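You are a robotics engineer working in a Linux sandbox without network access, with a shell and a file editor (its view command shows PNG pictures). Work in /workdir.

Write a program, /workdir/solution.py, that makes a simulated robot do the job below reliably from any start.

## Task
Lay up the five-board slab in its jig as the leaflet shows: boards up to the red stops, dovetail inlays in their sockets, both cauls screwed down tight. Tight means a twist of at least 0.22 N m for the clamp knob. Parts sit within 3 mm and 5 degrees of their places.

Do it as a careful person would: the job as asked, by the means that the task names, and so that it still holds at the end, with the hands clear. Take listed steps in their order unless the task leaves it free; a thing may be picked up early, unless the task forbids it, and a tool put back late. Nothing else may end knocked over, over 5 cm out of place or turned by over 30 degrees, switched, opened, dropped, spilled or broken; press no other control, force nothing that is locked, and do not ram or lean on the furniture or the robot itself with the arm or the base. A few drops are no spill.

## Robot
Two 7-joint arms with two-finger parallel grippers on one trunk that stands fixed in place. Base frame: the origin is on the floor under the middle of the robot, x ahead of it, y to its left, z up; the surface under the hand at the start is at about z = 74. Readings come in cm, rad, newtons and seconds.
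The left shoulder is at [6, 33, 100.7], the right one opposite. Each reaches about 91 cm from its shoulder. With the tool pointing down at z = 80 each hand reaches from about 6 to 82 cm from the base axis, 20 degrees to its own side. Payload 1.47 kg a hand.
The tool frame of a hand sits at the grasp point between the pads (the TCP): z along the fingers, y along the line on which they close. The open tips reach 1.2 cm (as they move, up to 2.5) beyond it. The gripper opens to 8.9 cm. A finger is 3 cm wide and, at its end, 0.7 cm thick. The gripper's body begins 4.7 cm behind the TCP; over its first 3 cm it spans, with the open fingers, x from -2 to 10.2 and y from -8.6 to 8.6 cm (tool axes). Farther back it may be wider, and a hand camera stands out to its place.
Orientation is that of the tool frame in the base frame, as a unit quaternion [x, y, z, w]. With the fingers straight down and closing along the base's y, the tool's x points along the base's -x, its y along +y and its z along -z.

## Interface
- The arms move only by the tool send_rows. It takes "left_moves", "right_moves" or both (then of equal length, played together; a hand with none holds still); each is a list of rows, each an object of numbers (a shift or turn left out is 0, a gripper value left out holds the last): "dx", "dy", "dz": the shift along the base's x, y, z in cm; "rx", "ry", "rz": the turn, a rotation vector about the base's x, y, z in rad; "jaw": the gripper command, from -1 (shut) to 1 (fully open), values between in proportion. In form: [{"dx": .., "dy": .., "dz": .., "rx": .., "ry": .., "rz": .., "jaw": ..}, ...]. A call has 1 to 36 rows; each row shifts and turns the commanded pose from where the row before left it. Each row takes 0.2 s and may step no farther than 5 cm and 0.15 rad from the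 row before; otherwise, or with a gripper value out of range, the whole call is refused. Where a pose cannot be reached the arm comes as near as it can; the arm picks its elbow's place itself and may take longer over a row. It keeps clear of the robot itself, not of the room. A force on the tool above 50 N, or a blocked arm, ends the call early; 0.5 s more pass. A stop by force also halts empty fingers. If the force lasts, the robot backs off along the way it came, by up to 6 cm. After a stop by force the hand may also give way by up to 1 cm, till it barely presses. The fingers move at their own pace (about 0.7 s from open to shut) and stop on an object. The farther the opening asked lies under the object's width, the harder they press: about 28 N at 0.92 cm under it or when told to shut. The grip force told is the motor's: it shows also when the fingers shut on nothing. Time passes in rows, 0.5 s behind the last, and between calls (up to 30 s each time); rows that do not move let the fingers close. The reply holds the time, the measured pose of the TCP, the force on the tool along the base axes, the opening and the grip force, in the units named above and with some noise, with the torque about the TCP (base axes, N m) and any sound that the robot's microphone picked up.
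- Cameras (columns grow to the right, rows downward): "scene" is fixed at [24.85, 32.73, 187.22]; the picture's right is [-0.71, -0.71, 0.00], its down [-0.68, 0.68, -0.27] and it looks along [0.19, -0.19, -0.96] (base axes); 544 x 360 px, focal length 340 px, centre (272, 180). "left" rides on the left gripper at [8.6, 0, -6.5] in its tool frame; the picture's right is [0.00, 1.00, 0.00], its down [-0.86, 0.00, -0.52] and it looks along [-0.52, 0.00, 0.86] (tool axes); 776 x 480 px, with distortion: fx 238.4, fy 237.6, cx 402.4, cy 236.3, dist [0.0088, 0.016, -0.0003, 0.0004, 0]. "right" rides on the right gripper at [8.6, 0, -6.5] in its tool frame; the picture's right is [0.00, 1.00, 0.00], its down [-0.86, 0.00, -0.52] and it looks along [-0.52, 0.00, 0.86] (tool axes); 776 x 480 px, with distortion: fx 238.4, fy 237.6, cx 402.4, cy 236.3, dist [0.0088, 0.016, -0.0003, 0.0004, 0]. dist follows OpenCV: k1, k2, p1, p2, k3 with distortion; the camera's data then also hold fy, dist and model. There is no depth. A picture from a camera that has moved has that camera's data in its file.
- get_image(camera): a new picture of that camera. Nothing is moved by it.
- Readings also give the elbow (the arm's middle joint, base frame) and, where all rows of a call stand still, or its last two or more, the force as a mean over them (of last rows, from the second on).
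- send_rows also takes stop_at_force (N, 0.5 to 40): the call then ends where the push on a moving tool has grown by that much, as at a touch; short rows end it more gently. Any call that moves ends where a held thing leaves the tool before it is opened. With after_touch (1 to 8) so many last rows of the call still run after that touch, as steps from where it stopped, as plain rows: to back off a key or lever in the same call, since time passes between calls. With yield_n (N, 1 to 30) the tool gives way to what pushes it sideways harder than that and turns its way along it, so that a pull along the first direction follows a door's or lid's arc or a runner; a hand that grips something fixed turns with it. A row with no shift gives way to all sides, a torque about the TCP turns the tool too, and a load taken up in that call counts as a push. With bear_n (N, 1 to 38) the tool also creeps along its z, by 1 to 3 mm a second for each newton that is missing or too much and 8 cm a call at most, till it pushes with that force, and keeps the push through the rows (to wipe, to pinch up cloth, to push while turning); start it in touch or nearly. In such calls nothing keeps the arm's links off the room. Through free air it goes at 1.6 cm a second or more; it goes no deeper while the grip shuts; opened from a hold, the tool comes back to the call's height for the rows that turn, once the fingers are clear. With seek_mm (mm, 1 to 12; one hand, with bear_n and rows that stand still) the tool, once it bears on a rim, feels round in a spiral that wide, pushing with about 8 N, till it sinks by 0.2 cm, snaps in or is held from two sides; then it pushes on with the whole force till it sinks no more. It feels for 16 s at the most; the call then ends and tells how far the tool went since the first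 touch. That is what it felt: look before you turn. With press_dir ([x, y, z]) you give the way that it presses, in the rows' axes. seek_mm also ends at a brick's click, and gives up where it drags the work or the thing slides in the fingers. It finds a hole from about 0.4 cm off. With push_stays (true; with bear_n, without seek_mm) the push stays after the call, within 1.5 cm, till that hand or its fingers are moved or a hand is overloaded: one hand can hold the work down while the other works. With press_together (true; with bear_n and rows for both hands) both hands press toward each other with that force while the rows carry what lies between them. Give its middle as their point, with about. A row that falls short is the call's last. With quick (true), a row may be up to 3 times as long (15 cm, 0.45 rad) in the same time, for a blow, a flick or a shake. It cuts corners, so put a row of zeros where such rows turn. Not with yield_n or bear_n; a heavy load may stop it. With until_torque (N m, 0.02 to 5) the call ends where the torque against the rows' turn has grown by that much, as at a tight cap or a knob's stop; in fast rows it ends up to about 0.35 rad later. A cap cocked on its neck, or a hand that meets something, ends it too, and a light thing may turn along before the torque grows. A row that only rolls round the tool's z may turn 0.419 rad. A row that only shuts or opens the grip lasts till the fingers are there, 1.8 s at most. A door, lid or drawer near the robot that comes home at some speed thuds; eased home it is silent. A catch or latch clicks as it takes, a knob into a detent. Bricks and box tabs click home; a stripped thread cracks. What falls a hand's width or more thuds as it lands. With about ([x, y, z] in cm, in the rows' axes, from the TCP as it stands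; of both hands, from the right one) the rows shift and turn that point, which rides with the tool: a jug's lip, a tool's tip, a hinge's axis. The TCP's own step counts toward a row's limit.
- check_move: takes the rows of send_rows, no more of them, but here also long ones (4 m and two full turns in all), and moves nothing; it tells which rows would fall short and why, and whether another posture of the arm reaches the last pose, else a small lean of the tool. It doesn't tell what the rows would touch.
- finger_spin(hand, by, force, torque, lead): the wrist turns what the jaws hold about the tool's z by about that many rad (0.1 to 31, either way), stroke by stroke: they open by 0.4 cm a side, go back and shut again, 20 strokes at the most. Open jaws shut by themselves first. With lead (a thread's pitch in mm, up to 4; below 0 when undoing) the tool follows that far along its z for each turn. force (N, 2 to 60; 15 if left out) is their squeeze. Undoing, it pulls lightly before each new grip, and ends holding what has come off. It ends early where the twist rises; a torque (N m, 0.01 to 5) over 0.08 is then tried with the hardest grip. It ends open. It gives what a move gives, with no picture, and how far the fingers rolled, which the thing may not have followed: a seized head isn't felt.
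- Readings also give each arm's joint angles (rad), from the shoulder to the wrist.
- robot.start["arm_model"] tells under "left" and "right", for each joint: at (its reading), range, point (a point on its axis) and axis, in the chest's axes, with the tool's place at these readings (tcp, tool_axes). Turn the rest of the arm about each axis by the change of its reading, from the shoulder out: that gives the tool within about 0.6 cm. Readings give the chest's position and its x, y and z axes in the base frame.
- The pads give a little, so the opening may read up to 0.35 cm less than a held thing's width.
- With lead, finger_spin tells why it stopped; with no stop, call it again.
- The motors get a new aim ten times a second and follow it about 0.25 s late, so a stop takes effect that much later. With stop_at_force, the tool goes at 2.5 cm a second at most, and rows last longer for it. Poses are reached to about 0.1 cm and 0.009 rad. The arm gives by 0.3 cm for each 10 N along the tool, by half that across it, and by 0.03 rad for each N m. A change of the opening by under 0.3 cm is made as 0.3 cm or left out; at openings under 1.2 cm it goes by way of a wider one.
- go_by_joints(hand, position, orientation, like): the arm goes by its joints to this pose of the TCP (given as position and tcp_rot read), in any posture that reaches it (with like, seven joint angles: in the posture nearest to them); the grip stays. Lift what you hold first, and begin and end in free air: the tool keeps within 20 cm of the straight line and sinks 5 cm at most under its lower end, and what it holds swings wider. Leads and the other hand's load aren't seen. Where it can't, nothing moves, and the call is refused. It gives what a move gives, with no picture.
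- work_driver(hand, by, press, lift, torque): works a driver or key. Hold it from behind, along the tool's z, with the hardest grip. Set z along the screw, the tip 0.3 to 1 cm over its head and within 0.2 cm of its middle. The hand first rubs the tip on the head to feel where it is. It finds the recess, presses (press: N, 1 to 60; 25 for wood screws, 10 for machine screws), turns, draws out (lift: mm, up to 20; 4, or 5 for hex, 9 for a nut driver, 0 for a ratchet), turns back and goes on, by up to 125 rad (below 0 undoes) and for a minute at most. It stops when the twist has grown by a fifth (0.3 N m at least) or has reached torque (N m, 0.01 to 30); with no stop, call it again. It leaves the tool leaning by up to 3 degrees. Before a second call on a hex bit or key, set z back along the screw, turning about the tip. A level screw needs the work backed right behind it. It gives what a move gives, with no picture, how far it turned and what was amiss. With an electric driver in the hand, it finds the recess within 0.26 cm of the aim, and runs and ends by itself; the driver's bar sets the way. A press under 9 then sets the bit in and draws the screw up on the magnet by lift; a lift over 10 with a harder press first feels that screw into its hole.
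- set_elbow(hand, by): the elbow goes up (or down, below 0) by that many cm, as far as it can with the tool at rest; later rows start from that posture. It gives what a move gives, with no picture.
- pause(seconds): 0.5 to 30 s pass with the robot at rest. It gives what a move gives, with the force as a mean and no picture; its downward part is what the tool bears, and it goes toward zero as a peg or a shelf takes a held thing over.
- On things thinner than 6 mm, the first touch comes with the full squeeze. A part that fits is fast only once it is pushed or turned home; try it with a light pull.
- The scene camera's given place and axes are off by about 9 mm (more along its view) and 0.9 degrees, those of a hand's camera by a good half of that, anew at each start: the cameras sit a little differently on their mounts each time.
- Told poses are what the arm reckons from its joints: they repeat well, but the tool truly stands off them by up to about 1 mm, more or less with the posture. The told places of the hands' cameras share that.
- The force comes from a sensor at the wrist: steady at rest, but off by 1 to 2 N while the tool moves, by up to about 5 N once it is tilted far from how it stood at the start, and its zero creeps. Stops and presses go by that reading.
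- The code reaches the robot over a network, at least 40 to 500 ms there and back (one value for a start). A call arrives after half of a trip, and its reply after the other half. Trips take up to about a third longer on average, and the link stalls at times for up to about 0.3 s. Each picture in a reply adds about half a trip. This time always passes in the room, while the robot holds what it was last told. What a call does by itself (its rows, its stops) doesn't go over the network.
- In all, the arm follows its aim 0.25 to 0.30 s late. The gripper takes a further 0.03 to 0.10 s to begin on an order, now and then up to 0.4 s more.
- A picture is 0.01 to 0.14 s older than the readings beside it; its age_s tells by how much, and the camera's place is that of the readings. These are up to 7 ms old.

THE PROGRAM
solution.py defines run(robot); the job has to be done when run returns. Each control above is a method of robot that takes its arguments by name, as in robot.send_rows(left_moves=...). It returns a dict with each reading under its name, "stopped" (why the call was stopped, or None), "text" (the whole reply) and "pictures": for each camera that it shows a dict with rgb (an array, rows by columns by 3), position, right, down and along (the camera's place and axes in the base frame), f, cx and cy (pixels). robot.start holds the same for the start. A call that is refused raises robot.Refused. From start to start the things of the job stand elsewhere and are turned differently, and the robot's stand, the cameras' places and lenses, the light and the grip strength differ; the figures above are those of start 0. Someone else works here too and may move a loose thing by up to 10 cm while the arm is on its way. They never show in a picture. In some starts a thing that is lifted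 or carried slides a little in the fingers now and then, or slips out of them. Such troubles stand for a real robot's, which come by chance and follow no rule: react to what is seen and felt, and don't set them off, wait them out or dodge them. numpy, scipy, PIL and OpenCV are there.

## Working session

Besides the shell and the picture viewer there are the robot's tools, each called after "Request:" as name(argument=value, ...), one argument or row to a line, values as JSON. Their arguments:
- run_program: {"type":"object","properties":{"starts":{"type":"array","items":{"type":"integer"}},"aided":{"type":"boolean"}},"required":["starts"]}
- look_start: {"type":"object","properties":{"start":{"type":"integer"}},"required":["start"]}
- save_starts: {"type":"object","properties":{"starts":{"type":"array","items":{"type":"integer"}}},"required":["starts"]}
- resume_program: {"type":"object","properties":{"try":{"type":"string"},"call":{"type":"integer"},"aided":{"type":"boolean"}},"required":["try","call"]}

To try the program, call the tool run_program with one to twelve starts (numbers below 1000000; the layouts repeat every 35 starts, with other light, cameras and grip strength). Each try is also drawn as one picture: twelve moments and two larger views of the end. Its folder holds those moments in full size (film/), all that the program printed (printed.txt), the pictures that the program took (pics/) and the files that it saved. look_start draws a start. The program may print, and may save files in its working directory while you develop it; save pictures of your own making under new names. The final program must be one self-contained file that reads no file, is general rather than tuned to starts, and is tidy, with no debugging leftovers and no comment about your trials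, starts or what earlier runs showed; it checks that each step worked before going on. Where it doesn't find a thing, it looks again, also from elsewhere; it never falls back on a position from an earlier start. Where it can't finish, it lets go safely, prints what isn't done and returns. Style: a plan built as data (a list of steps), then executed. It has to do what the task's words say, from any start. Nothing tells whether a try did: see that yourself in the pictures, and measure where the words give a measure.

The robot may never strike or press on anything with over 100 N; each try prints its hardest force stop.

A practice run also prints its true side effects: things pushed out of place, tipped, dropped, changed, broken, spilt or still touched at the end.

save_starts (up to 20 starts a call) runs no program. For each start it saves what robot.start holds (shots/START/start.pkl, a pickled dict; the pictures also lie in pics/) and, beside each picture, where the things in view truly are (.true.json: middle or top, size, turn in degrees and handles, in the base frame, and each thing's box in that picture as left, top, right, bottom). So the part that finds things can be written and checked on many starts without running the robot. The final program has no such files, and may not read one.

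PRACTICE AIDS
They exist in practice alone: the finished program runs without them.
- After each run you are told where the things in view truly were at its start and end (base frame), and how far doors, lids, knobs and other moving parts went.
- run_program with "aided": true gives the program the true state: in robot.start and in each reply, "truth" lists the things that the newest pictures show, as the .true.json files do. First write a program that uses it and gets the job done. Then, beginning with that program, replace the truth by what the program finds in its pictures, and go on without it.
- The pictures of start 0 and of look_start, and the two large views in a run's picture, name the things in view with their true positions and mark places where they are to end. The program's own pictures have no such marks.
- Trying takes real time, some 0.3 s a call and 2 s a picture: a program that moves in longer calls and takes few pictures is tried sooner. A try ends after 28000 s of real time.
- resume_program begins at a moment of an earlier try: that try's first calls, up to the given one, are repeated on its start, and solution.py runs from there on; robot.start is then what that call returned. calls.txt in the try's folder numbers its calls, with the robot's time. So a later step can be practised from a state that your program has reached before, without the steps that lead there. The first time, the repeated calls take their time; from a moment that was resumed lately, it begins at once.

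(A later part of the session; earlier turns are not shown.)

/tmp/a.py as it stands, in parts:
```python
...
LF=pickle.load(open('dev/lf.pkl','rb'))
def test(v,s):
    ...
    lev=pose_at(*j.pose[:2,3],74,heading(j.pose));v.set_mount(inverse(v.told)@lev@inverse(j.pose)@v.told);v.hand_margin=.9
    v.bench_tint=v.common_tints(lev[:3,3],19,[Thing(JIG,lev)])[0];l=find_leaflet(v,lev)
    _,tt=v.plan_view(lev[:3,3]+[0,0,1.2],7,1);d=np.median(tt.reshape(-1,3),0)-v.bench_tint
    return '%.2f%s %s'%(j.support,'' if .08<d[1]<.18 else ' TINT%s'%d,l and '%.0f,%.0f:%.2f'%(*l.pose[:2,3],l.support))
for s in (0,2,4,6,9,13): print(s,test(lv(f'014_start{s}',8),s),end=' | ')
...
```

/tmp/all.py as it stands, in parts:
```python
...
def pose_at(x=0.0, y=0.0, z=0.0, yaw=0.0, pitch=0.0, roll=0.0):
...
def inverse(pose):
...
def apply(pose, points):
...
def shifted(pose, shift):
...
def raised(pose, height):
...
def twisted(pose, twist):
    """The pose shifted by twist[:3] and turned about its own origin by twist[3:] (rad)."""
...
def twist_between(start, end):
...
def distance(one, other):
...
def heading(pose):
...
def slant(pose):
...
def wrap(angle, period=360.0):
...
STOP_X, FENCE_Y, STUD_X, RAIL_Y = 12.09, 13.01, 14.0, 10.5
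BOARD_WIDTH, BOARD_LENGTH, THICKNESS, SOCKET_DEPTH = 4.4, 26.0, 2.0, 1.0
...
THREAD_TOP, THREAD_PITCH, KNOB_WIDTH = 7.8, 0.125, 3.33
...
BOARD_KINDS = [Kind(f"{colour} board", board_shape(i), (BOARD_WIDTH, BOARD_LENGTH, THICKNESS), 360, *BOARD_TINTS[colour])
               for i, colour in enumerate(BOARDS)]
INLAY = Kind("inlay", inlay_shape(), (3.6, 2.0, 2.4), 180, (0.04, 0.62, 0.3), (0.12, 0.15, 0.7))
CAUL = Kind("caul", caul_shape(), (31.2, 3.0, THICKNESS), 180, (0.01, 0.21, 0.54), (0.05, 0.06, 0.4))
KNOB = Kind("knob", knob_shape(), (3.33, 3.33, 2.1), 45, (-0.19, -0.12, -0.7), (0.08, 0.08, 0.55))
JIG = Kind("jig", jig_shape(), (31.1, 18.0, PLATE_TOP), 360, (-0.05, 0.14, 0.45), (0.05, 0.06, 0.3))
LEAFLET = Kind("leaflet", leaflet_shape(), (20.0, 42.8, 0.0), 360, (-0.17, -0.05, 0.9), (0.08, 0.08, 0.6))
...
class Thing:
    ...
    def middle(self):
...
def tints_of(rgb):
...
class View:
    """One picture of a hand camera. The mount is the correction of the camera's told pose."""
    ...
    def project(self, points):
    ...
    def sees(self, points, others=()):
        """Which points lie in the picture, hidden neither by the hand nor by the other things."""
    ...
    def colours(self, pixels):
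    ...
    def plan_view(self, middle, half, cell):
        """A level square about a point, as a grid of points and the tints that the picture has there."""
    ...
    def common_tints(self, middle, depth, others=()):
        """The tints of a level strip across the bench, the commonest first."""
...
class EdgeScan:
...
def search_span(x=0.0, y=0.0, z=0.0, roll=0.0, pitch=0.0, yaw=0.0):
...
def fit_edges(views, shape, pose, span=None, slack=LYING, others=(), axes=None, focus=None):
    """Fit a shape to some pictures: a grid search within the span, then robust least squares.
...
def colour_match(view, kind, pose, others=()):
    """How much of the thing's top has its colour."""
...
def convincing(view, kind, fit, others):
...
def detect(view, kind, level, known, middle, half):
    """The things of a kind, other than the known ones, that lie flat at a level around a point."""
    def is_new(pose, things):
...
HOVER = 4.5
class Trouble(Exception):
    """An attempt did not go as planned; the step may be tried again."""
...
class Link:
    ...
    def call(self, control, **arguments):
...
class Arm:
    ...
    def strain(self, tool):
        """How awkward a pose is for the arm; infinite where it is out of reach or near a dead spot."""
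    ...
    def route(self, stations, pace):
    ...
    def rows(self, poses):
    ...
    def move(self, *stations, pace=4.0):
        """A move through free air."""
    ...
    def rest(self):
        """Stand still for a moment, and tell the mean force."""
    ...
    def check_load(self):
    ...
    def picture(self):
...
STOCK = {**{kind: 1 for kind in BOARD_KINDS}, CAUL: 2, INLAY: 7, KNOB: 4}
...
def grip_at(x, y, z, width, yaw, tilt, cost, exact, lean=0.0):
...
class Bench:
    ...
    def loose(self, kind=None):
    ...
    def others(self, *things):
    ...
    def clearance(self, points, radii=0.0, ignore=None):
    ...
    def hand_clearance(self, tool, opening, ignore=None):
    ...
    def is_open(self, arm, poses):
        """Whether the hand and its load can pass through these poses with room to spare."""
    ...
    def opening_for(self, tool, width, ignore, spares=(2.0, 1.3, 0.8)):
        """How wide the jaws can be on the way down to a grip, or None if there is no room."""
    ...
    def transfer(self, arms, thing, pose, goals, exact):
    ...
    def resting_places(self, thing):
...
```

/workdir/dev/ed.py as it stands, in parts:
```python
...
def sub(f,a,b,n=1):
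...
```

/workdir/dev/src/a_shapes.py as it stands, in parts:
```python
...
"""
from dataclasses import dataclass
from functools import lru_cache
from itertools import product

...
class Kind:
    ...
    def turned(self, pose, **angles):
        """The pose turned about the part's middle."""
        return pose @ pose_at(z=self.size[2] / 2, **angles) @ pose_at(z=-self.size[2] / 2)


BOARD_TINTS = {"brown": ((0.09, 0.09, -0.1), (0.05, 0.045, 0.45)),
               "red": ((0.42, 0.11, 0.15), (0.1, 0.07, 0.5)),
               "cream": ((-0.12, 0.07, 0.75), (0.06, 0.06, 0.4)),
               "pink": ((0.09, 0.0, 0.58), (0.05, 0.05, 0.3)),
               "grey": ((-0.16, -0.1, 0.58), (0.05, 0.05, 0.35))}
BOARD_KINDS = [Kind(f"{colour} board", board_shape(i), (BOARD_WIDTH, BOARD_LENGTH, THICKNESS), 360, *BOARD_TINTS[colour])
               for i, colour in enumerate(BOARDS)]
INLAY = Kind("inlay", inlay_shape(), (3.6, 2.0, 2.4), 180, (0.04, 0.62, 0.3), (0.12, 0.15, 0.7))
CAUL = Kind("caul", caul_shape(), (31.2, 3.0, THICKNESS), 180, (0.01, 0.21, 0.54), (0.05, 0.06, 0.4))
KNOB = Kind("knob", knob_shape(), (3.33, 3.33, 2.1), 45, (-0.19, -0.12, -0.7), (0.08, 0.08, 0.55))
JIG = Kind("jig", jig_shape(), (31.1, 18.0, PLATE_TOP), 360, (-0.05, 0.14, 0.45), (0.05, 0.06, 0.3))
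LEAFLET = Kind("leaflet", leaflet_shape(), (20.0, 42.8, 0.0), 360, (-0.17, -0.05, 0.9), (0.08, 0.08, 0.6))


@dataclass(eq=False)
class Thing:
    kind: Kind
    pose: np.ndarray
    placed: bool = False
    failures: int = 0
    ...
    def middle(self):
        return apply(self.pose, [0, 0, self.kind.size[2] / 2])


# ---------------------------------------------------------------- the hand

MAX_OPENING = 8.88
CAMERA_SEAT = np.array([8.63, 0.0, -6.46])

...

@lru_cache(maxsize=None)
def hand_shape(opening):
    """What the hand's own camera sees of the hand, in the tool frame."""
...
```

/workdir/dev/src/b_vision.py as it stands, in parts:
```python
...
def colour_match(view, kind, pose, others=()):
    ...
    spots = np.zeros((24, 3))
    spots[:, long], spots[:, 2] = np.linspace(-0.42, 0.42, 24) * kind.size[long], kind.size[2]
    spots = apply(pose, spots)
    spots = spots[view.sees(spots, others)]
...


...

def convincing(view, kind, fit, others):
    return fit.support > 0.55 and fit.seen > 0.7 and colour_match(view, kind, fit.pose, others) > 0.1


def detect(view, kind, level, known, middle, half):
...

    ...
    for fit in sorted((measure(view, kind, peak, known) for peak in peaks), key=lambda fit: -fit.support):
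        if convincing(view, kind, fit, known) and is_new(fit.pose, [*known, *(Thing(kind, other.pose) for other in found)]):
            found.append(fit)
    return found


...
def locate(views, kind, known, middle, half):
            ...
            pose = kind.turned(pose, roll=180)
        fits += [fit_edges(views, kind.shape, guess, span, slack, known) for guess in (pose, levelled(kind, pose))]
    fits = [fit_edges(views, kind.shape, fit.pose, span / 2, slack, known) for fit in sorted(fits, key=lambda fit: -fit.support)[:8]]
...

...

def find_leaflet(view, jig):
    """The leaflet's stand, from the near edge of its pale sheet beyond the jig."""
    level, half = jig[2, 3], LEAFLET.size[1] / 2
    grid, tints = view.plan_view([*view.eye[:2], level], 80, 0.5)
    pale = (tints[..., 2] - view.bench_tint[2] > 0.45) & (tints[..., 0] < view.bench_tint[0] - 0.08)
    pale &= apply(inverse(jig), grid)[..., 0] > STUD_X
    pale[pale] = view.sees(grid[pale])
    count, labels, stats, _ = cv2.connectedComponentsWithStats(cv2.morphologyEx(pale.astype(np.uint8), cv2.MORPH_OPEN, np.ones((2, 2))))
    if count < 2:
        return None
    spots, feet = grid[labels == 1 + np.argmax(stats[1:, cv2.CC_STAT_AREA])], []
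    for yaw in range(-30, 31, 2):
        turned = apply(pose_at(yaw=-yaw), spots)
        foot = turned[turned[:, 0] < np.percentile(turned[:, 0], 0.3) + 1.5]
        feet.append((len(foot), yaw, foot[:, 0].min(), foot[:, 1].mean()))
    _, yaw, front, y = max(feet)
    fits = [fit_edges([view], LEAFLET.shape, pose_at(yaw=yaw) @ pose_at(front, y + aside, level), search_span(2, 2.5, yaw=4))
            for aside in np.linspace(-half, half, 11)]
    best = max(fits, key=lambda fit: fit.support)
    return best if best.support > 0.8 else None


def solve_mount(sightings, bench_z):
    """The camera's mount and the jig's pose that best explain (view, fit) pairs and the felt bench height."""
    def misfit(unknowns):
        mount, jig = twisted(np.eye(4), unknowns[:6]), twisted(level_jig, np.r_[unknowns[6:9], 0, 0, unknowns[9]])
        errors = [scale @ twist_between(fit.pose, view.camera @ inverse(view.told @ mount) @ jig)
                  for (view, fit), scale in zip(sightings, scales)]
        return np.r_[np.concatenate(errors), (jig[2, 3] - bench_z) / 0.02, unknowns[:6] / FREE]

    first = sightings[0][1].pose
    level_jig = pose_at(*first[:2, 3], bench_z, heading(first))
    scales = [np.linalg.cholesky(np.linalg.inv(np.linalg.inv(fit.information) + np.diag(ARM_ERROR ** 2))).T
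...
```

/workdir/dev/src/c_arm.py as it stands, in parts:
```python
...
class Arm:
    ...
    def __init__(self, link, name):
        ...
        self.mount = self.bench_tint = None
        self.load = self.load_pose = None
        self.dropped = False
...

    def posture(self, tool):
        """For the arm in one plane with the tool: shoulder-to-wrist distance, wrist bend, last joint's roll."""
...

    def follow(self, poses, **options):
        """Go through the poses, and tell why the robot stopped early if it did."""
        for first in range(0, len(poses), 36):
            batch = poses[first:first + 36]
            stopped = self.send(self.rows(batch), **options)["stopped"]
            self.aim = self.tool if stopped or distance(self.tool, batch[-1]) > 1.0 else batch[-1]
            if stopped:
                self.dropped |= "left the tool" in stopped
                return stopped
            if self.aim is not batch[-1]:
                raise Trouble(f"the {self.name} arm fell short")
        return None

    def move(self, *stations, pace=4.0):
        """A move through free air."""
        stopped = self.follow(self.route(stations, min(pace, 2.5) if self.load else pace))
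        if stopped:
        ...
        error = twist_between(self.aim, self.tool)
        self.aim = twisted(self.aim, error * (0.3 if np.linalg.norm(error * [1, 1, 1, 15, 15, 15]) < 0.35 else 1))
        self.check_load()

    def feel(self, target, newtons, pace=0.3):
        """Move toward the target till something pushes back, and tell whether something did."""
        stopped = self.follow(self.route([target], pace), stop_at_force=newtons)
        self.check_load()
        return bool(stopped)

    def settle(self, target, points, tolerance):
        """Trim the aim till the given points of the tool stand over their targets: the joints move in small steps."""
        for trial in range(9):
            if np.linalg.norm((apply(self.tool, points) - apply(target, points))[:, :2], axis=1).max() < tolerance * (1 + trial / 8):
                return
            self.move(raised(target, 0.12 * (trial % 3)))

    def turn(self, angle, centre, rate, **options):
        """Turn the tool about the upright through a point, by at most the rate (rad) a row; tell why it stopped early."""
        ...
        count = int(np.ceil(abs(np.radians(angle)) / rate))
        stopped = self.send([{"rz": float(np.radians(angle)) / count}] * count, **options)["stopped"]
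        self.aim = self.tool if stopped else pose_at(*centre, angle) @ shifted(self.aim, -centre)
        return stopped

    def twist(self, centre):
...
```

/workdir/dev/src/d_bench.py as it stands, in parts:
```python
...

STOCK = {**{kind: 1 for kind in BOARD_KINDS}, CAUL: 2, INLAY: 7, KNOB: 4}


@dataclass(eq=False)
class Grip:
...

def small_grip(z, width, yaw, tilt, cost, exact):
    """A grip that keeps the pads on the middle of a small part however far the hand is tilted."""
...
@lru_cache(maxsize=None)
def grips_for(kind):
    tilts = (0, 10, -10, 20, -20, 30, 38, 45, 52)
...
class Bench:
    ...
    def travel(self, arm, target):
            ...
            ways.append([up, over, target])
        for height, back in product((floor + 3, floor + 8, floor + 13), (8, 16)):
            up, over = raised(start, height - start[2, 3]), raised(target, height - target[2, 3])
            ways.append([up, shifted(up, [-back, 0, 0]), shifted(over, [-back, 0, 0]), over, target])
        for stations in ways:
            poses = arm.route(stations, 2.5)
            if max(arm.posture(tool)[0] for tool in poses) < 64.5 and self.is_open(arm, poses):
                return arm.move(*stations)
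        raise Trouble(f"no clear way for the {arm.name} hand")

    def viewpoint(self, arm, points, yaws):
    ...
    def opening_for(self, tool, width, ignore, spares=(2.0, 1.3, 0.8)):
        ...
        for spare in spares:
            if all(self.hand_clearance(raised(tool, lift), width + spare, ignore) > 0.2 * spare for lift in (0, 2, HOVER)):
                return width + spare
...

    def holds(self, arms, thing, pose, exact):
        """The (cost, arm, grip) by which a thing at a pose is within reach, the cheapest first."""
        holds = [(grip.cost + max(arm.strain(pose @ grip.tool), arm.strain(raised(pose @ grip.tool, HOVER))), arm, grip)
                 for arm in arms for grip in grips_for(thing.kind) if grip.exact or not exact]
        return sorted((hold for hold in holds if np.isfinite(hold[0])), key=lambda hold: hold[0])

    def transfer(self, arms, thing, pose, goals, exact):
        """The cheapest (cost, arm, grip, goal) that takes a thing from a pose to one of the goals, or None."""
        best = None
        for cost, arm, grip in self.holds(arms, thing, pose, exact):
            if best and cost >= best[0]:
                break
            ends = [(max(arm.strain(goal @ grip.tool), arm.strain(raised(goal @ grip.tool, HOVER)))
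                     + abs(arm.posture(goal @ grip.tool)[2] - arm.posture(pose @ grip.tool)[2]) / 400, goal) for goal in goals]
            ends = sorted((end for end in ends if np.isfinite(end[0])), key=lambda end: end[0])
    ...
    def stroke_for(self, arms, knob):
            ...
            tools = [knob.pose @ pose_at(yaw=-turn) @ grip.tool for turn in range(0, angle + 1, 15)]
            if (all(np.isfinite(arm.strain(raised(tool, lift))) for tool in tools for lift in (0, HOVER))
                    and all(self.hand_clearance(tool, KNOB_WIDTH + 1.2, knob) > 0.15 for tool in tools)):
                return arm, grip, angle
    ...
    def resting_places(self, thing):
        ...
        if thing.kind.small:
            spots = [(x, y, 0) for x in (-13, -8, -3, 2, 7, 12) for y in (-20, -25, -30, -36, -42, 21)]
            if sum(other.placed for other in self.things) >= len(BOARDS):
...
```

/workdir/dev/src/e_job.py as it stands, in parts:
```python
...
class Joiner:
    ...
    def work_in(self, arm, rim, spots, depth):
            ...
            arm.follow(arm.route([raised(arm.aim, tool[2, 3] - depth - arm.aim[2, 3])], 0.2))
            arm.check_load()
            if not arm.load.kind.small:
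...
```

```bash
cd /workdir && python3 -c "
import pickle
d=pickle.load(open('shots/0/start.pkl','rb'))
m=d['arm_model']['right']
print(m['range'])"; cat > /tmp/e1.py <<'E'
exec(open('/workdir/dev/ed.py').read())
sub('a','from dataclasses import dataclass\n','from contextlib import suppress\nfrom dataclasses import dataclass\n')
sub('a','from itertools import product','from itertools import islice, product')
sub('a','''        return pose @ pose_at(z=self.size[2] / 2, **angles) @ pose_at(z=-self.size[2] / 2)
''','''        return pose @ pose_at(z=self.size[2] / 2, **angles) @ pose_at(z=-self.size[2] / 2)

    def face_toward(self, direction):
        """The normal of the face that looks most nearly in a direction, both in the part's frame."""
        turns = np.radians(np.arange(0, 360, min(self.period, 90)))
        normals = np.vstack([(0, 0, 1), (0, 0, -1), np.c_[np.cos(turns), np.sin(turns), 0 * turns]])
        return normals[np.argmax(normals @ direction)]

    def tipped(self, pose, face, angle=None):
        """The pose turned about the part's middle to bring a face upward: all the way, or by an angle."""
        normal = pose[:3, :3] @ face
        axis = np.cross(normal, [0, 0, 1])
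        turn = np.arctan2(np.linalg.norm(axis), normal[2]) if angle is None else np.radians(angle)
        twist = np.r_[0, 0, 0, turn * axis / (np.linalg.norm(axis) + 1e-12)]
        return twisted(pose @ pose_at(z=self.size[2] / 2), twist) @ pose_at(z=-self.size[2] / 2)

    def levelled(self, pose):
        return self.tipped(pose, self.face_toward(pose[2, :3]))

    def heights(self, pose):
        return apply(pose, self.shape.corners)[:, 2]
''')
sub('a','''        return apply(self.pose, [0, 0, self.kind.size[2] / 2])
''','''        return apply(self.pose, [0, 0, self.kind.size[2] / 2])

    @property
    def least_support(self):
        """The share of its edges that must match for it to count as seen; less for one that is hard to make out."""
        return (0.5 if self.kind.small else 0.62) - 0.04 * min(self.failures, 5)
''')
fn('b','levelled','')
sub('b','levelled(kind, pose))','kind.levelled(pose))')
sub('b','''np.linspace(-0.42, 0.42, 24) * kind.size[long], kind.size[2]
''','''np.linspace(-0.42, 0.42, 24) * kind.size[long], kind.size[2] * (1 + pose[2, 2]) / 2
''')
fn('b','find_leaflet','''
def find_leaflet(view, jig):
    """The leaflet's stand, from the near edge of its pale sheet beyond the jig."""
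    def is_pale(points):
        tints = tints_of(np.clip(view.colours(view.project(points.reshape(-1, 3)).reshape(len(points), -1, 2)), 0, 255))
        pale = (tints[..., 2] - view.bench_tint[2] > 0.45) & (tints[..., 0] < view.bench_tint[0] - 0.08)
        pale[pale] = view.sees(points[pale])
        return pale

    def rim_contrast(pose):
        rim = apply(pose, LEAFLET.shape.points)
        inside, outside = is_pale(rim + np.multiply.outer([-0.1, 0.15], rim - rim.mean(axis=0)))
        return inside.sum() - 2 * outside.sum()

    level, half = jig[2, 3], LEAFLET.size[1] / 2
    grid = view.plan_view([*view.eye[:2], level], 80, 0.5)[0]
    patch = (is_pale(grid) & (apply(inverse(jig), grid)[..., 0] > STUD_X)).astype(np.uint8)
    count, labels, stats, _ = cv2.connectedComponentsWithStats(cv2.morphologyEx(patch, cv2.MORPH_OPEN, np.ones((2, 2))))
    if count < 2:
        return None
    spots, feet = grid[labels == 1 + np.argmax(stats[1:, cv2.CC_STAT_AREA])], []
    for yaw in range(-30, 31, 2):
        turned = apply(pose_at(yaw=-yaw), spots)
        foot = turned[turned[:, 0] < np.percentile(turned[:, 0], 0.3) + 1.5]
        feet.append((len(foot), yaw, foot[:, 0].min(), foot[:, 1].mean()))
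    _, yaw, front, y = max(feet)
    guesses = [pose_at(yaw=yaw) @ pose_at(front + ahead, y, level, turn) @ pose_at(y=aside)
               for ahead, turn, aside in product((-2, 0, 2), (-4, 0, 4), np.linspace(-half, half, 23))]
    fits = [fit_edges([view], LEAFLET.shape, guess, search_span(2, 2.5, yaw=4)) for guess in sorted(guesses, key=rim_contrast)[-8:]]
    best = max(fits, key=lambda fit: fit.support)
    return best if best.support > 0.6 else None
''')
E
python3 /tmp/e1.py; sed -i 's/^r=.*//; s/^t=time.time();f=locate.*//' /tmp/a.py; sed -i "s/l and '%.0f,%.0f:%.2f'%(\*l.pose\[:2,3\],l.support)/l and '%.0f,%.0f,%.0f:%.2f'%(*l.pose[:2,3],heading(l.pose),l.support)+(' was %.0f,%.0f'%tuple(LF[s][1][:2,3]) if LF[s][1] is not None and distance(LF[s][1],l.pose)>2 else '')/" /tmp/a.py; OMP_NUM_THREADS=1 python3 /tmp/a.py
```

```text
[[-3.05433, 3.05433], [-2.02458, 2.05949], [-3.05433, 3.05433], [-0.05236, 3.15905], [-3.05433, 3.05433], [-1.65806, 3.10669], [-3.05433, 3.05433]]
0 0.81 69,23,-3:0.98 was 70,25 | 2 0.83 87,-2,4:0.78 | 4 0.84 65,-5,5:0.81 | 6 0.85 73,3,1:0.91 | 9 0.81 88,9,1:0.96 was 45,32 | 13 0.84 88,25,3:0.97 | (40.16 -5.18 74.53|0.5 -0.1 0.1)
0 0.84 70,35,-3:0.85 was 70,25 | 1 0.83 74,8,-0:0.94 | 2 0.84 88,-1,4:0.94 | 3 0.81 86,-0,-4:0.92 was 58,41 | 4 0.84 65,-4,5:0.97 | 5 0.80 81,19,-0:0.97 | 6 0.79 73,3,1:0.92 | 7 0.86 77,6,-3:0.95 | 8 0.84 68,14,1:0.87 | 9 0.88 None | 10 0.74 83,-2,-5:0.90 | 11 0.76 81,-2,2:0.93 | 12 NO JIG | 13 0.71 None | 14 0.83 82,7,-1:0.67 was 82,13 | 15 0.82 83,9,3:0.95 | 16 0.82 78,-3,1:0.78 was 49,46 | 17 0.86 86,4,-0:0.91 | 18 0.87 86,11,2:0.95 | 19 0.86 80,15,-4:0.96 | 20 0.89 85,24,-5:0.74 | 21 0.88 77,17,-5:0.75 was 77,13 | 22 0.77 82,1,3:0.87 was 54,43 | 23 0.84 87,5,4:0.96 | 24 0.79 None | 25 0.79 80,0,-2:0.95 | 26 0.87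 68,-7,0:0.95 | 27 0.89 84,22,2:0.97 | 28 0.86 83,13,4:0.93 | 29 0.78 89,22,-0:0.62 was 89,26 | 30 0.85 87,2,1:0.75 was 87,9 | 31 0.84 78,-0,-1:0.96 | 32 0.87 76,0,2:0.98 | 33 0.79 81,4,3:0.96 | 34 0.85 83,11,-1:0.89 was 61,38 | 
```

```bash
cd /workdir && cat > /tmp/e1.py <<'E'
exec(open('/workdir/dev/ed.py').read())
sub('b','''    best = max(fits, key=lambda fit: fit.support)
    return best if best.support > 0.6 else None
''','''    return max((fit for fit in fits if fit.support > 0.6), key=lambda fit: rim_contrast(fit.pose) * fit.support, default=None)
''')
sub('b','[-0.1, 0.15], rim','[-0.06, 0.1], rim')
E
python3 /tmp/e1.py; cat >> /tmp/a.py <<'E'
ims=[]
for s in (0,14,21,29,30,9):
    d=pickle.load(open(f'shots/{s}/start.pkl','rb'));h='left';T=pose_at(*d[h+'_position']);T[:3,:3]=Rotation.from_quat(d[h+'_tcp_rot']).as_matrix()
    v=View(d['pictures'][h],T,8.88,None,None);test(v,s);l=find_leaflet(v,pose_at(*LF[s][0][:2,3],74));ims.append(draw(v,[(LEAFLET.shape,l.pose)] if l else [],scale=1.01))
show(ims,3,0.6)
E
OMP_NUM_THREADS=1 python3 /tmp/a.py
```

```text
0 0.81 69,23,-3:0.98 was 70,25 | 2 0.83 87,-2,4:0.78 | 4 0.84 65,-5,5:0.81 | 6 0.85 73,3,1:0.91 | 9 0.81 88,9,1:0.96 was 45,32 | 13 0.84 88,25,3:0.96 | (40.16 -5.18 74.53|0.5 -0.1 0.1)
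0 0.84 70,35,-3:0.85 was 70,25 | 1 0.83 74,8,-0:0.94 | 2 0.84 88,-1,4:0.94 | 3 0.81 86,-0,-4:0.92 was 58,41 | 4 0.84 65,-4,5:0.97 | 5 0.80 81,19,-0:0.97 | 6 0.79 73,3,1:0.92 | 7 0.86 77,6,-3:0.95 | 8 0.84 68,14,1:0.87 | 9 0.88 None | 10 0.74 83,-2,-5:0.90 | 11 0.76 81,-2,2:0.93 | 12 NO JIG | 13 0.71 None | 14 0.83 82,7,-1:0.67 was 82,13 | 15 0.82 83,9,3:0.95 | 16 0.82 78,-3,0:0.78 was 49,46 | 17 0.86 86,9,-0:0.68 was 86,4 | 18 0.87 86,11,2:0.95 | 19 0.86 80,15,-4:0.96 | 20 0.89 85,20,-5:0.63 | 21 0.88 77,17,-5:0.75 was 77,13 | 22 0.77 82,1,3:0.87 was 54,43 | 23 0.84 87,5,4:0.96 | 24 0.79 None | 25 0.79 80,0,-2:0.95 | 26 0.87 68,-7,0:0.93 | 27 0.89 84,22,2:0.97 | 28 0.86 83,13,4:0.93 | 29 0.78 89,29,-0:0.92 was 89,26 | 30 0.85 87,6,1:0.78 was 87,9 | 31 0.84 78,-0,-1:0.96 | 32 0.87 76,0,2:0.98 | 33 0.79 81,4,3:0.96 | 34 0.85 83,26,-0:0.69 was 61,38 | 
```

View /workdir/view/m.png

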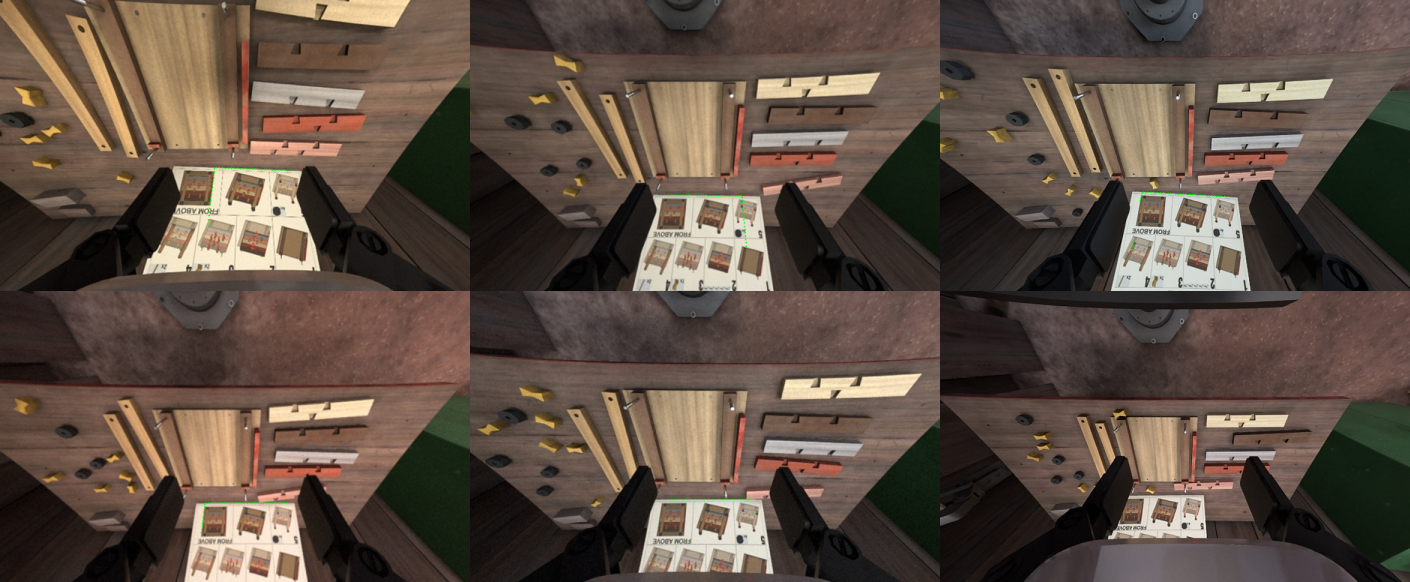

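```bash
cd /workdir && cat > /tmp/e1.py <<'E'
exec(open('/workdir/dev/ed.py').read())
sub('b','''    return max((fit for fit in fits if fit.support > 0.6), key=lambda fit: rim_contrast(fit.pose) * fit.support, default=None)
''','''    return max((fit for fit in fits if fit.support > 0.72), key=lambda fit: fit.support, default=None)
''')
fn('b','convincing','')
sub('b','''        if convincing(view, kind, fit, known) and is_new(fit.pose, [*known, *(Thing(kind, other.pose) for other in found)]):
''','''        if (fit.support > 0.55 and fit.seen > 0.7 and colour_match(view, kind, fit.pose, known) > 0.1
                and is_new(fit.pose, [*known, *(Thing(kind, other.pose) for other in found)])):
''')
# ---- arm
sub('c','''@lru_cache(maxsize=None)
def hand_balls''','''def backed(tool, way):
    """The tool drawn up in the plane between its fingers."""
    up = np.array([0, 0, 1]) - tool[2, 1] * tool[:3, 1]
    return shifted(tool, way * up / np.linalg.norm(up))


@lru_cache(maxsize=None)
def hand_balls''')
sub('c','self.load = self.load_pose = None','self.load = self.load_pose = self.taken_at = None')
fn('c','send','''
    def effort(self, tool):
        """The strain of coming down to a pose."""
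        return max(self.strain(tool), self.strain(backed(tool, HOVER)))

    def send(self, rows, **options):
        """Run the rows, and tell why the robot stopped early if it did."""
        stopped = self.link.call("send_rows", **{f"{self.name}_moves": rows}, **options)["stopped"]
        if stopped:
            self.aim = self.tool
            self.dropped |= "left the tool" in stopped
        return stopped
''')
fn('c','follow','''
    def follow(self, poses, **options):
        """Go through the poses, and tell why the robot stopped early if it did."""
        for first in range(0, len(poses), 36):
            batch = poses[first:first + 36]
            stopped = self.send(self.rows(batch), **options)
            short = distance(self.tool, batch[-1]) > 1.0
            self.aim = self.tool if stopped or short else batch[-1]
            if self.load and not self.holding:
                raise Trouble(f"the {self.load.kind.name} slipped out of the fingers")
            if stopped:
                return stopped
            if short:
                raise Trouble(f"the {self.name} arm fell short")
        return None
''')
sub('c','''< 0.35 else 1))
        self.check_load()
''','''< 0.35 else 1))
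''')
fn('c','feel','''
    def feel(self, target, newtons, pace=0.3):
        """Move toward the target till something pushes back, and tell whether something did."""
        return bool(self.follow(self.route([target], pace), stop_at_force=newtons))

    def withdraw(self, height):
        """Feel the way up to a height from wherever the hand has got stuck, and take the aim from there."""
        for _ in range(4):
            if self.tool[2, 3] < height - 0.5:
                with suppress(Trouble):
                    self.feel(backed(self.aim, height - self.tool[2, 3]), 15, 0.5)
        self.send([{}, {}])
        self.aim = self.tool
''')
sub('c','''        stopped = self.send([{"rz": float(np.radians(angle)) / count}] * count, **options)["stopped"]
        self.aim = self.tool if stopped else pose_at(*centre, angle) @ shifted(self.aim, -centre)
''','''        stopped = self.send([{"rz": float(np.radians(angle)) / count}] * count, **options)
        if not stopped:
            self.aim = pose_at(*centre, angle) @ shifted(self.aim, -centre)
''')
fn('c','rest','')
fn('c','check_load','')
sub('c','''    def posture(self, tool):''','''    @property
    def holding(self):
        return not self.dropped and self.opening > 0.6

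    def posture(self, tool):''')
# ---- bench
fn('d','small_grip','''
def small_grip(z, width, yaw, tilt, cost, exact, aside=0.0):
    """A grip that keeps the pads on the middle of a small part however far the hand is tilted."""
    ahead = 0.8 * np.sin(np.radians(tilt)) + aside
    return grip_at(*apply(pose_at(yaw=yaw), [ahead, 0, z]), width, yaw, tilt, cost, exact)
''')
fn('d','grips_for','''
def flat_grips(kind):
    """The grips for a part that lies on its proper face."""
    if kind is INLAY:
        return [small_grip(1.2, 3.6, yaw, tilt, 0, True) for yaw in (90, -90) for tilt in TILTS[:5]]
    if kind is KNOB:
        return [small_grip(0.55, KNOB_WIDTH, yaw, tilt, 0, True) for yaw in range(0, 360, 45) for tilt in TILTS[:5]]
    if kind is CAUL:
        return [grip_at(sign * along, 0, 0.3, 3.0, 90 - 90 * sign, tilt, abs(along) / 6, along == 5.7 and abs(tilt) <= 20)
                for sign in (1, -1) for along in (0, 3, -3, 5.7, -5.7) for tilt in TILTS[:6]]
    return [grip_at(0, along, 0.3, BOARD_WIDTH, yaw, tilt, (along / 4) ** 2, lean == 0, lean)
            for yaw in (90, -90) for along in (0, 2, -2, 4, -4, 6, -6) for tilt in TILTS[:7] for lean in (0, 5, -5, 9, -9)]


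def rough_grips(kind, pose, cost):
    """Grips from above that will do to shift a part, whichever way it lies."""
    corners, level_axis = apply(pose, kind.shape.corners), pose[:3, np.argmin(abs(pose[2, :3]))]
    frame = pose_at(*Thing(kind, pose).middle[:2], corners[:, 2].min(), np.degrees(np.arctan2(level_axis[1], level_axis[0])))
    to_part = inverse(pose) @ frame
    for yaw in range(0, 360, 15):
        closing = (to_part @ pose_at(yaw=yaw))[:3, 1]
        width, squareness = np.ptp(kind.shape.corners @ closing), kind.face_toward(closing) @ closing
        for tilt, aside, depth in product(TILTS, (0, 1, -1), (1.8, 0.8)) if width < 5.2 else ():
            extra = cost + 4 * (squareness < 0.99) + 3 * abs(aside) + 3 * (depth < 1)
            grip = small_grip(np.ptp(corners[:, 2]) - depth, width, yaw, tilt, extra, False, aside * (1 if kind.small else 3))
            grip.tool = to_part @ grip.tool
            yield grip


def grips_for(kind, pose, exact):
    """The grips for a part at a pose; a small part that does not lie flat cannot be gripped exactly."""
    askew = slant(pose) > FLAT
    grips = [grip for grip in flat_grips(kind) if grip.exact or not exact] if slant(pose) < (FLAT if kind.small else 45) else []
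    if not exact and (kind.small or askew):
        grips += rough_grips(kind, kind.levelled(pose), 0)
        grips += rough_grips(kind, pose, 4) if askew else ()
    return grips
''')
sub('d','''KNOB: 4}
''','''KNOB: 4}
TILTS = (0, 10, -10, 20, -20, 30, -30, 38, 45, 52)
FLAT = 5.0  # a part that slants less than this lies flat
''')
fn('d','lose','''
    def missing(self, kind):
        return sum(thing.kind is kind for thing in self.things) < STOCK[kind]

    def lose(self, thing):
        """Note that a thing is no longer where it was thought to be, but probably near there."""
        self.things, thing.placed = self.others(thing), False
        thing.failures += 1
        self.lost.append(thing)

    def add(self, kind, pose):
        """Note a thing that has come into sight: the nearest lost one of its kind, if there is any."""
        kin = [thing for thing in self.lost if thing.kind is kind]
        found = min(kin, key=lambda thing: distance(thing.pose, pose), default=Thing(kind, pose))
        found.pose = kind.levelled(pose) if slant(pose) < FLAT * kind.small + 1 else pose
        self.lost = [thing for thing in self.lost if thing is not found]
        self.things.append(found)

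    def in_place(self, kind, place, leeway=0.3):
        """The part that sits in a place, however it got there, or None; it may be higher by the leeway."""
        for thing in self.things:
            x, y, z = (inverse(place) @ thing.pose)[:3, 3]
            turn = wrap(heading(thing.pose) - heading(place), kind.period) * (kind is not KNOB)
            if thing.kind is kind and np.hypot(x, y) < 0.35 and -0.3 < z < leeway and max(slant(thing.pose), abs(turn)) < FLAT:
                thing.placed = True
                return thing
        return None
''')
fn('d','is_open','''
    def leeway(self, arm, poses):
        """How much more room than they need the hand and its load have on their way through these poses."""
        balls = hand_balls(round(arm.opening, 1))
        if arm.load:
            load = apply(arm.load_pose, arm.load.kind.shape.points)
            balls = np.vstack([balls, np.c_[load, np.zeros(len(load))]])
        halfway = [twisted(a, twist_between(a, b) / 2) for a, b in zip(poses, poses[1:])]
        gaps = [self.clearance(apply(tool, balls[:, :3]), balls[:, 3]) for tool in [arm.aim, *halfway, *poses]]
        return min(*gaps, 2) - min(1.5, gaps[0] - 0.15, gaps[-1] - 0.15)
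''')
sub('d','''        for stations in ways:
            poses = arm.route(stations, 2.5)
            if max(arm.posture(tool)[0] for tool in poses) < 64.5 and self.is_open(arm, poses):
                return arm.move(*stations)
        raise Trouble(f"no clear way for the {arm.name} hand")
''','''        narrow = []
        for stations in ways:
            poses = arm.route(stations, 2.5)
            if max(arm.posture(tool)[0] for tool in poses) < max(64.5, arm.posture(start)[0] + 0.1):
                narrow.append((self.leeway(arm, poses), stations))
                if narrow[-1][0] > 0:
                    return arm.move(*stations)
        leeway, stations = max(narrow, key=lambda way: way[0], default=(-np.inf, None))
        if leeway < -1.5 or arm.follow(arm.route(stations, 0.5), stop_at_force=6):
            raise Trouble(f"no clear way for the {arm.name} hand")
''')
sub('d','product((floor + 3, floor + 8, floor + 13), (8, 16))','product((floor, floor + 3, floor + 8, floor + 13), (8, 16))')
sub('d','''            ways.append([up, shifted(up, [-back, 0, 0]), shifted(over, [-back, 0, 0]), over, target])
''','''            detour = [shifted(up, [-back, 0, 0]), shifted(over, [-back, 0, 0])]
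            ways += [[up, *detour, over, target], [*detour, target]]
''')
fn('d','observe','''
    def remeasure(self, view, thing):
        span = search_span(0.5, 0.5, yaw=8 if thing.kind.small else 2)
        return fit_edges([view], thing.kind.shape, thing.pose, span, others=self.others(thing))

    def observe(self, view, middle, half):
        """Bring the loose things around a point up to date with a picture."""
        for thing in self.loose():
            if np.linalg.norm(thing.pose[:2, 3] - middle[:2]) < half:
                fit = self.remeasure(view, thing)
                there = fit.support > thing.least_support and colour_match(view, thing.kind, fit.pose, self.others(thing)) > 0.01
                if there and fit.seen > 0.7:
                    thing.pose = fit.pose
                elif fit.seen > 0.8:
                    self.lose(thing)
        for kind in STOCK:
            if kind.small or self.missing(kind):
                for fit in detect(view, kind, self.level, self.things, middle, half + (0 if kind.small else 14)):
                    self.add(kind, fit.pose)
''')
sub('d','self.hand_clearance(raised(tool, lift), width + spare, ignore)','self.hand_clearance(backed(tool, lift), width + spare, ignore)')
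fn('d','holds','''
    def holds(self, arms, thing, pose, exact):
        """The (cost, arm, grip) by which a thing at a pose is within reach, the cheapest first."""
        holds = [(grip.cost + arm.effort(pose @ grip.tool), arm, grip) for grip, arm in product(grips_for(thing.kind, pose, exact), arms)]
        return sorted((hold for hold in holds if np.isfinite(hold[0])), key=lambda hold: hold[0])

    def roomy_holds(self, arms, thing, pose):
        """The holds, exact or not, for which the fingers have room."""
        return (hold for hold in self.holds(arms, thing, pose, False) if self.opening_for(pose @ hold[2].tool, hold[2].width, thing))
''')
sub('d','''[(max(arm.strain(goal @ grip.tool), arm.strain(raised(goal @ grip.tool, HOVER)))
                     + abs(arm.posture(goal @ grip.tool)[2] - arm.posture(pose @ grip.tool)[2]) / 400, goal) for goal in goals]''',
'''[(arm.effort(goal @ grip.tool) + abs(arm.posture(goal @ grip.tool)[2] - arm.posture(pose @ grip.tool)[2]) / 400, goal)
                    for goal in goals]''')
sub('d','''            if (all(np.isfinite(arm.strain(raised(tool, lift))) for tool in tools for lift in (0, HOVER))
                    and all(self.hand_clearance(tool, KNOB_WIDTH + 1.2, knob) > 0.15 for tool in tools)):''',
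'''            if all(np.isfinite(arm.effort(tool)) and self.hand_clearance(tool, KNOB_WIDTH + 1.2, knob) > 0.15 for tool in tools):''')
sub('d','(-20, -25, -30, -36, -42, 21)','(-20, -25, -30, -36, -42, 21, 30)')
fn('d','relay','''
    def landings(self, thing):
        """Pairs of a pose at which to let a part go and the pose in which it then lies.

        A part on its side is let go on an edge, short of the angle at which it would fall back.
        """
        kind = thing.kind
        face = kind.face_toward(thing.pose[2, :3])
        brink = np.degrees(np.arctan2(np.ptp(kind.shape.corners @ face), kind.size[2])) - 15
        angles = [0] if face[2] else [brink, 90] + [180 - brink] * (kind not in BOARD_KINDS)
        for place, angle in product(self.resting_places(thing), angles):
            pose = kind.tipped(place, face, angle)
            pose = raised(pose, place[2, 3] - kind.heights(pose).min())
            yield pose, pose if angle == 90 else place

    def relay(self, arms, thing, goals):
        """The (cost, arm, grip, landing) for a place from which the part can go to a goal, or is at least better off."""
        holds, options = list(islice(self.roomy_holds(arms, thing, thing.pose), 12 if slant(thing.pose) < 45 else 30)), []
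        for landing, (cost, arm, grip) in product(self.landings(thing) if holds else (), holds):
            tool = landing[0] @ grip.tool
            if tool[2, 2] < -0.55 and abs(tool[2, 1]) < (0.4 if thing.kind.small else 0.8):
                turn = abs(arm.posture(tool)[2] - arm.posture(thing.pose @ grip.tool)[2])
                way = distance(thing.pose, tool) + distance(tool, goals[0])
                options.append((cost + arm.effort(tool) + turn / 200 + way / 30 + 8 * (1 + tool[2, 2]), arm, grip, landing))
        better, tried = None, set()
        for option in sorted(options, key=lambda option: option[0]):
            cost, arm, grip, (pose, rest) = option
            if np.isfinite(cost) and id(rest) not in tried and self.opening_for(pose @ grip.tool, grip.width, thing, (1.3,)):
                tried.add(id(rest))
                if self.transfer(arms, thing, rest, goals, True):
                    return option
                if slant(thing.pose) > FLAT or np.linalg.norm(rest[:2, 3]) < np.linalg.norm(thing.pose[:2, 3]) - 4:
                    better = better or option
        return better
''')
E
python3 /tmp/e1.py
```

```text
(no output)
```

```bash
cd /workdir && grep -n "def " dev/src/c_arm.py dev/src/d_bench.py | awk -F'def ' '{print $2}' | cut -d'(' -f1 | tr '\n' ' '; grep -c "lru_cache" dev/src/d_bench.py; grep -n -B1 "def flat_grips" dev/src/d_bench.py; grep -n "check_load\|\.rest()\|convincing\|is_open" dev/src/*.py
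```

```text
tool_pose yaw_and_swing tips_at backed hand_balls __init__ call __init__ reading tool opening force holding posture strain effort send line route rows follow move feel withdraw settle turn twist jaws tidy picture grip_at small_grip flat_grips rough_grips grips_for __init__ level loose missing lose add in_place others clearance hand_clearance leeway travel viewpoint remeasure observe opening_for holds roomy_holds transfer stroke_for resting_places landings relay 1
28-@lru_cache(maxsize=None)
29:def flat_grips(kind):
dev/src/e_job.py:304:            arm.check_load()
```

```bash
cd /workdir && cat > /tmp/b.py <<'E'
exec(open('/workdir/dev/lv.py').read())
for s in (0,2,6,9):
    r=f'014_start{s}';J=lv(r,44).jig
    print(s,*[(n,lv(r,n).common_tints(J[:3,3],19,[Thing(JIG,J)])[0].round(2).tolist()) for n in (8,11,14,17,27,30,33)])
E
OMP_NUM_THREADS=1 python3 /tmp/b.py | sed -E 's/([0-9]\.[0-9]{2})[0-9]+/\1/g'
```

```text
0 (8, [0.22, 0.21, 4.35]) (11, [0.22, 0.21, 4.46]) (14, [0.23, 0.21, 4.36]) (17, [0.23, 0.21, 4.36]) (27, [0.3, 0.22, 4.56]) (30, [0.3, 0.24, 4.44]) (33, [0.3, 0.25, 4.34])
2 (8, [0.26, 0.18, 4.57]) (11, [0.27, 0.2, 4.33]) (14, [0.27, 0.17, 4.52]) (17, [0.26, 0.18, 4.5]) (27, [0.19, 0.13, 4.56]) (30, [0.2, 0.15, 4.6]) (33, [0.19, 0.14, 4.65])
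6 (8, [0.21, 0.11, 4.74]) (11, [0.21, 0.11, 4.77]) (14, [0.21, 0.11, 4.73]) (17, [0.21, 0.11, 4.74]) (27, [0.2, 0.12, 4.42]) (30, [0.2, 0.1, 4.8]) (33, [0.2, 0.11, 4.47])
9 (8, [0.21, 0.11, 4.48]) (11, [0.21, 0.11, 4.47]) (14, [0.21, 0.1, 4.56]) (17, [0.2, 0.11, 4.5]) (27, [0.18, 0.13, 4.66]) (30, [0.2, 0.12, 4.71]) (33, [0.21, 0.12, 4.68])
```

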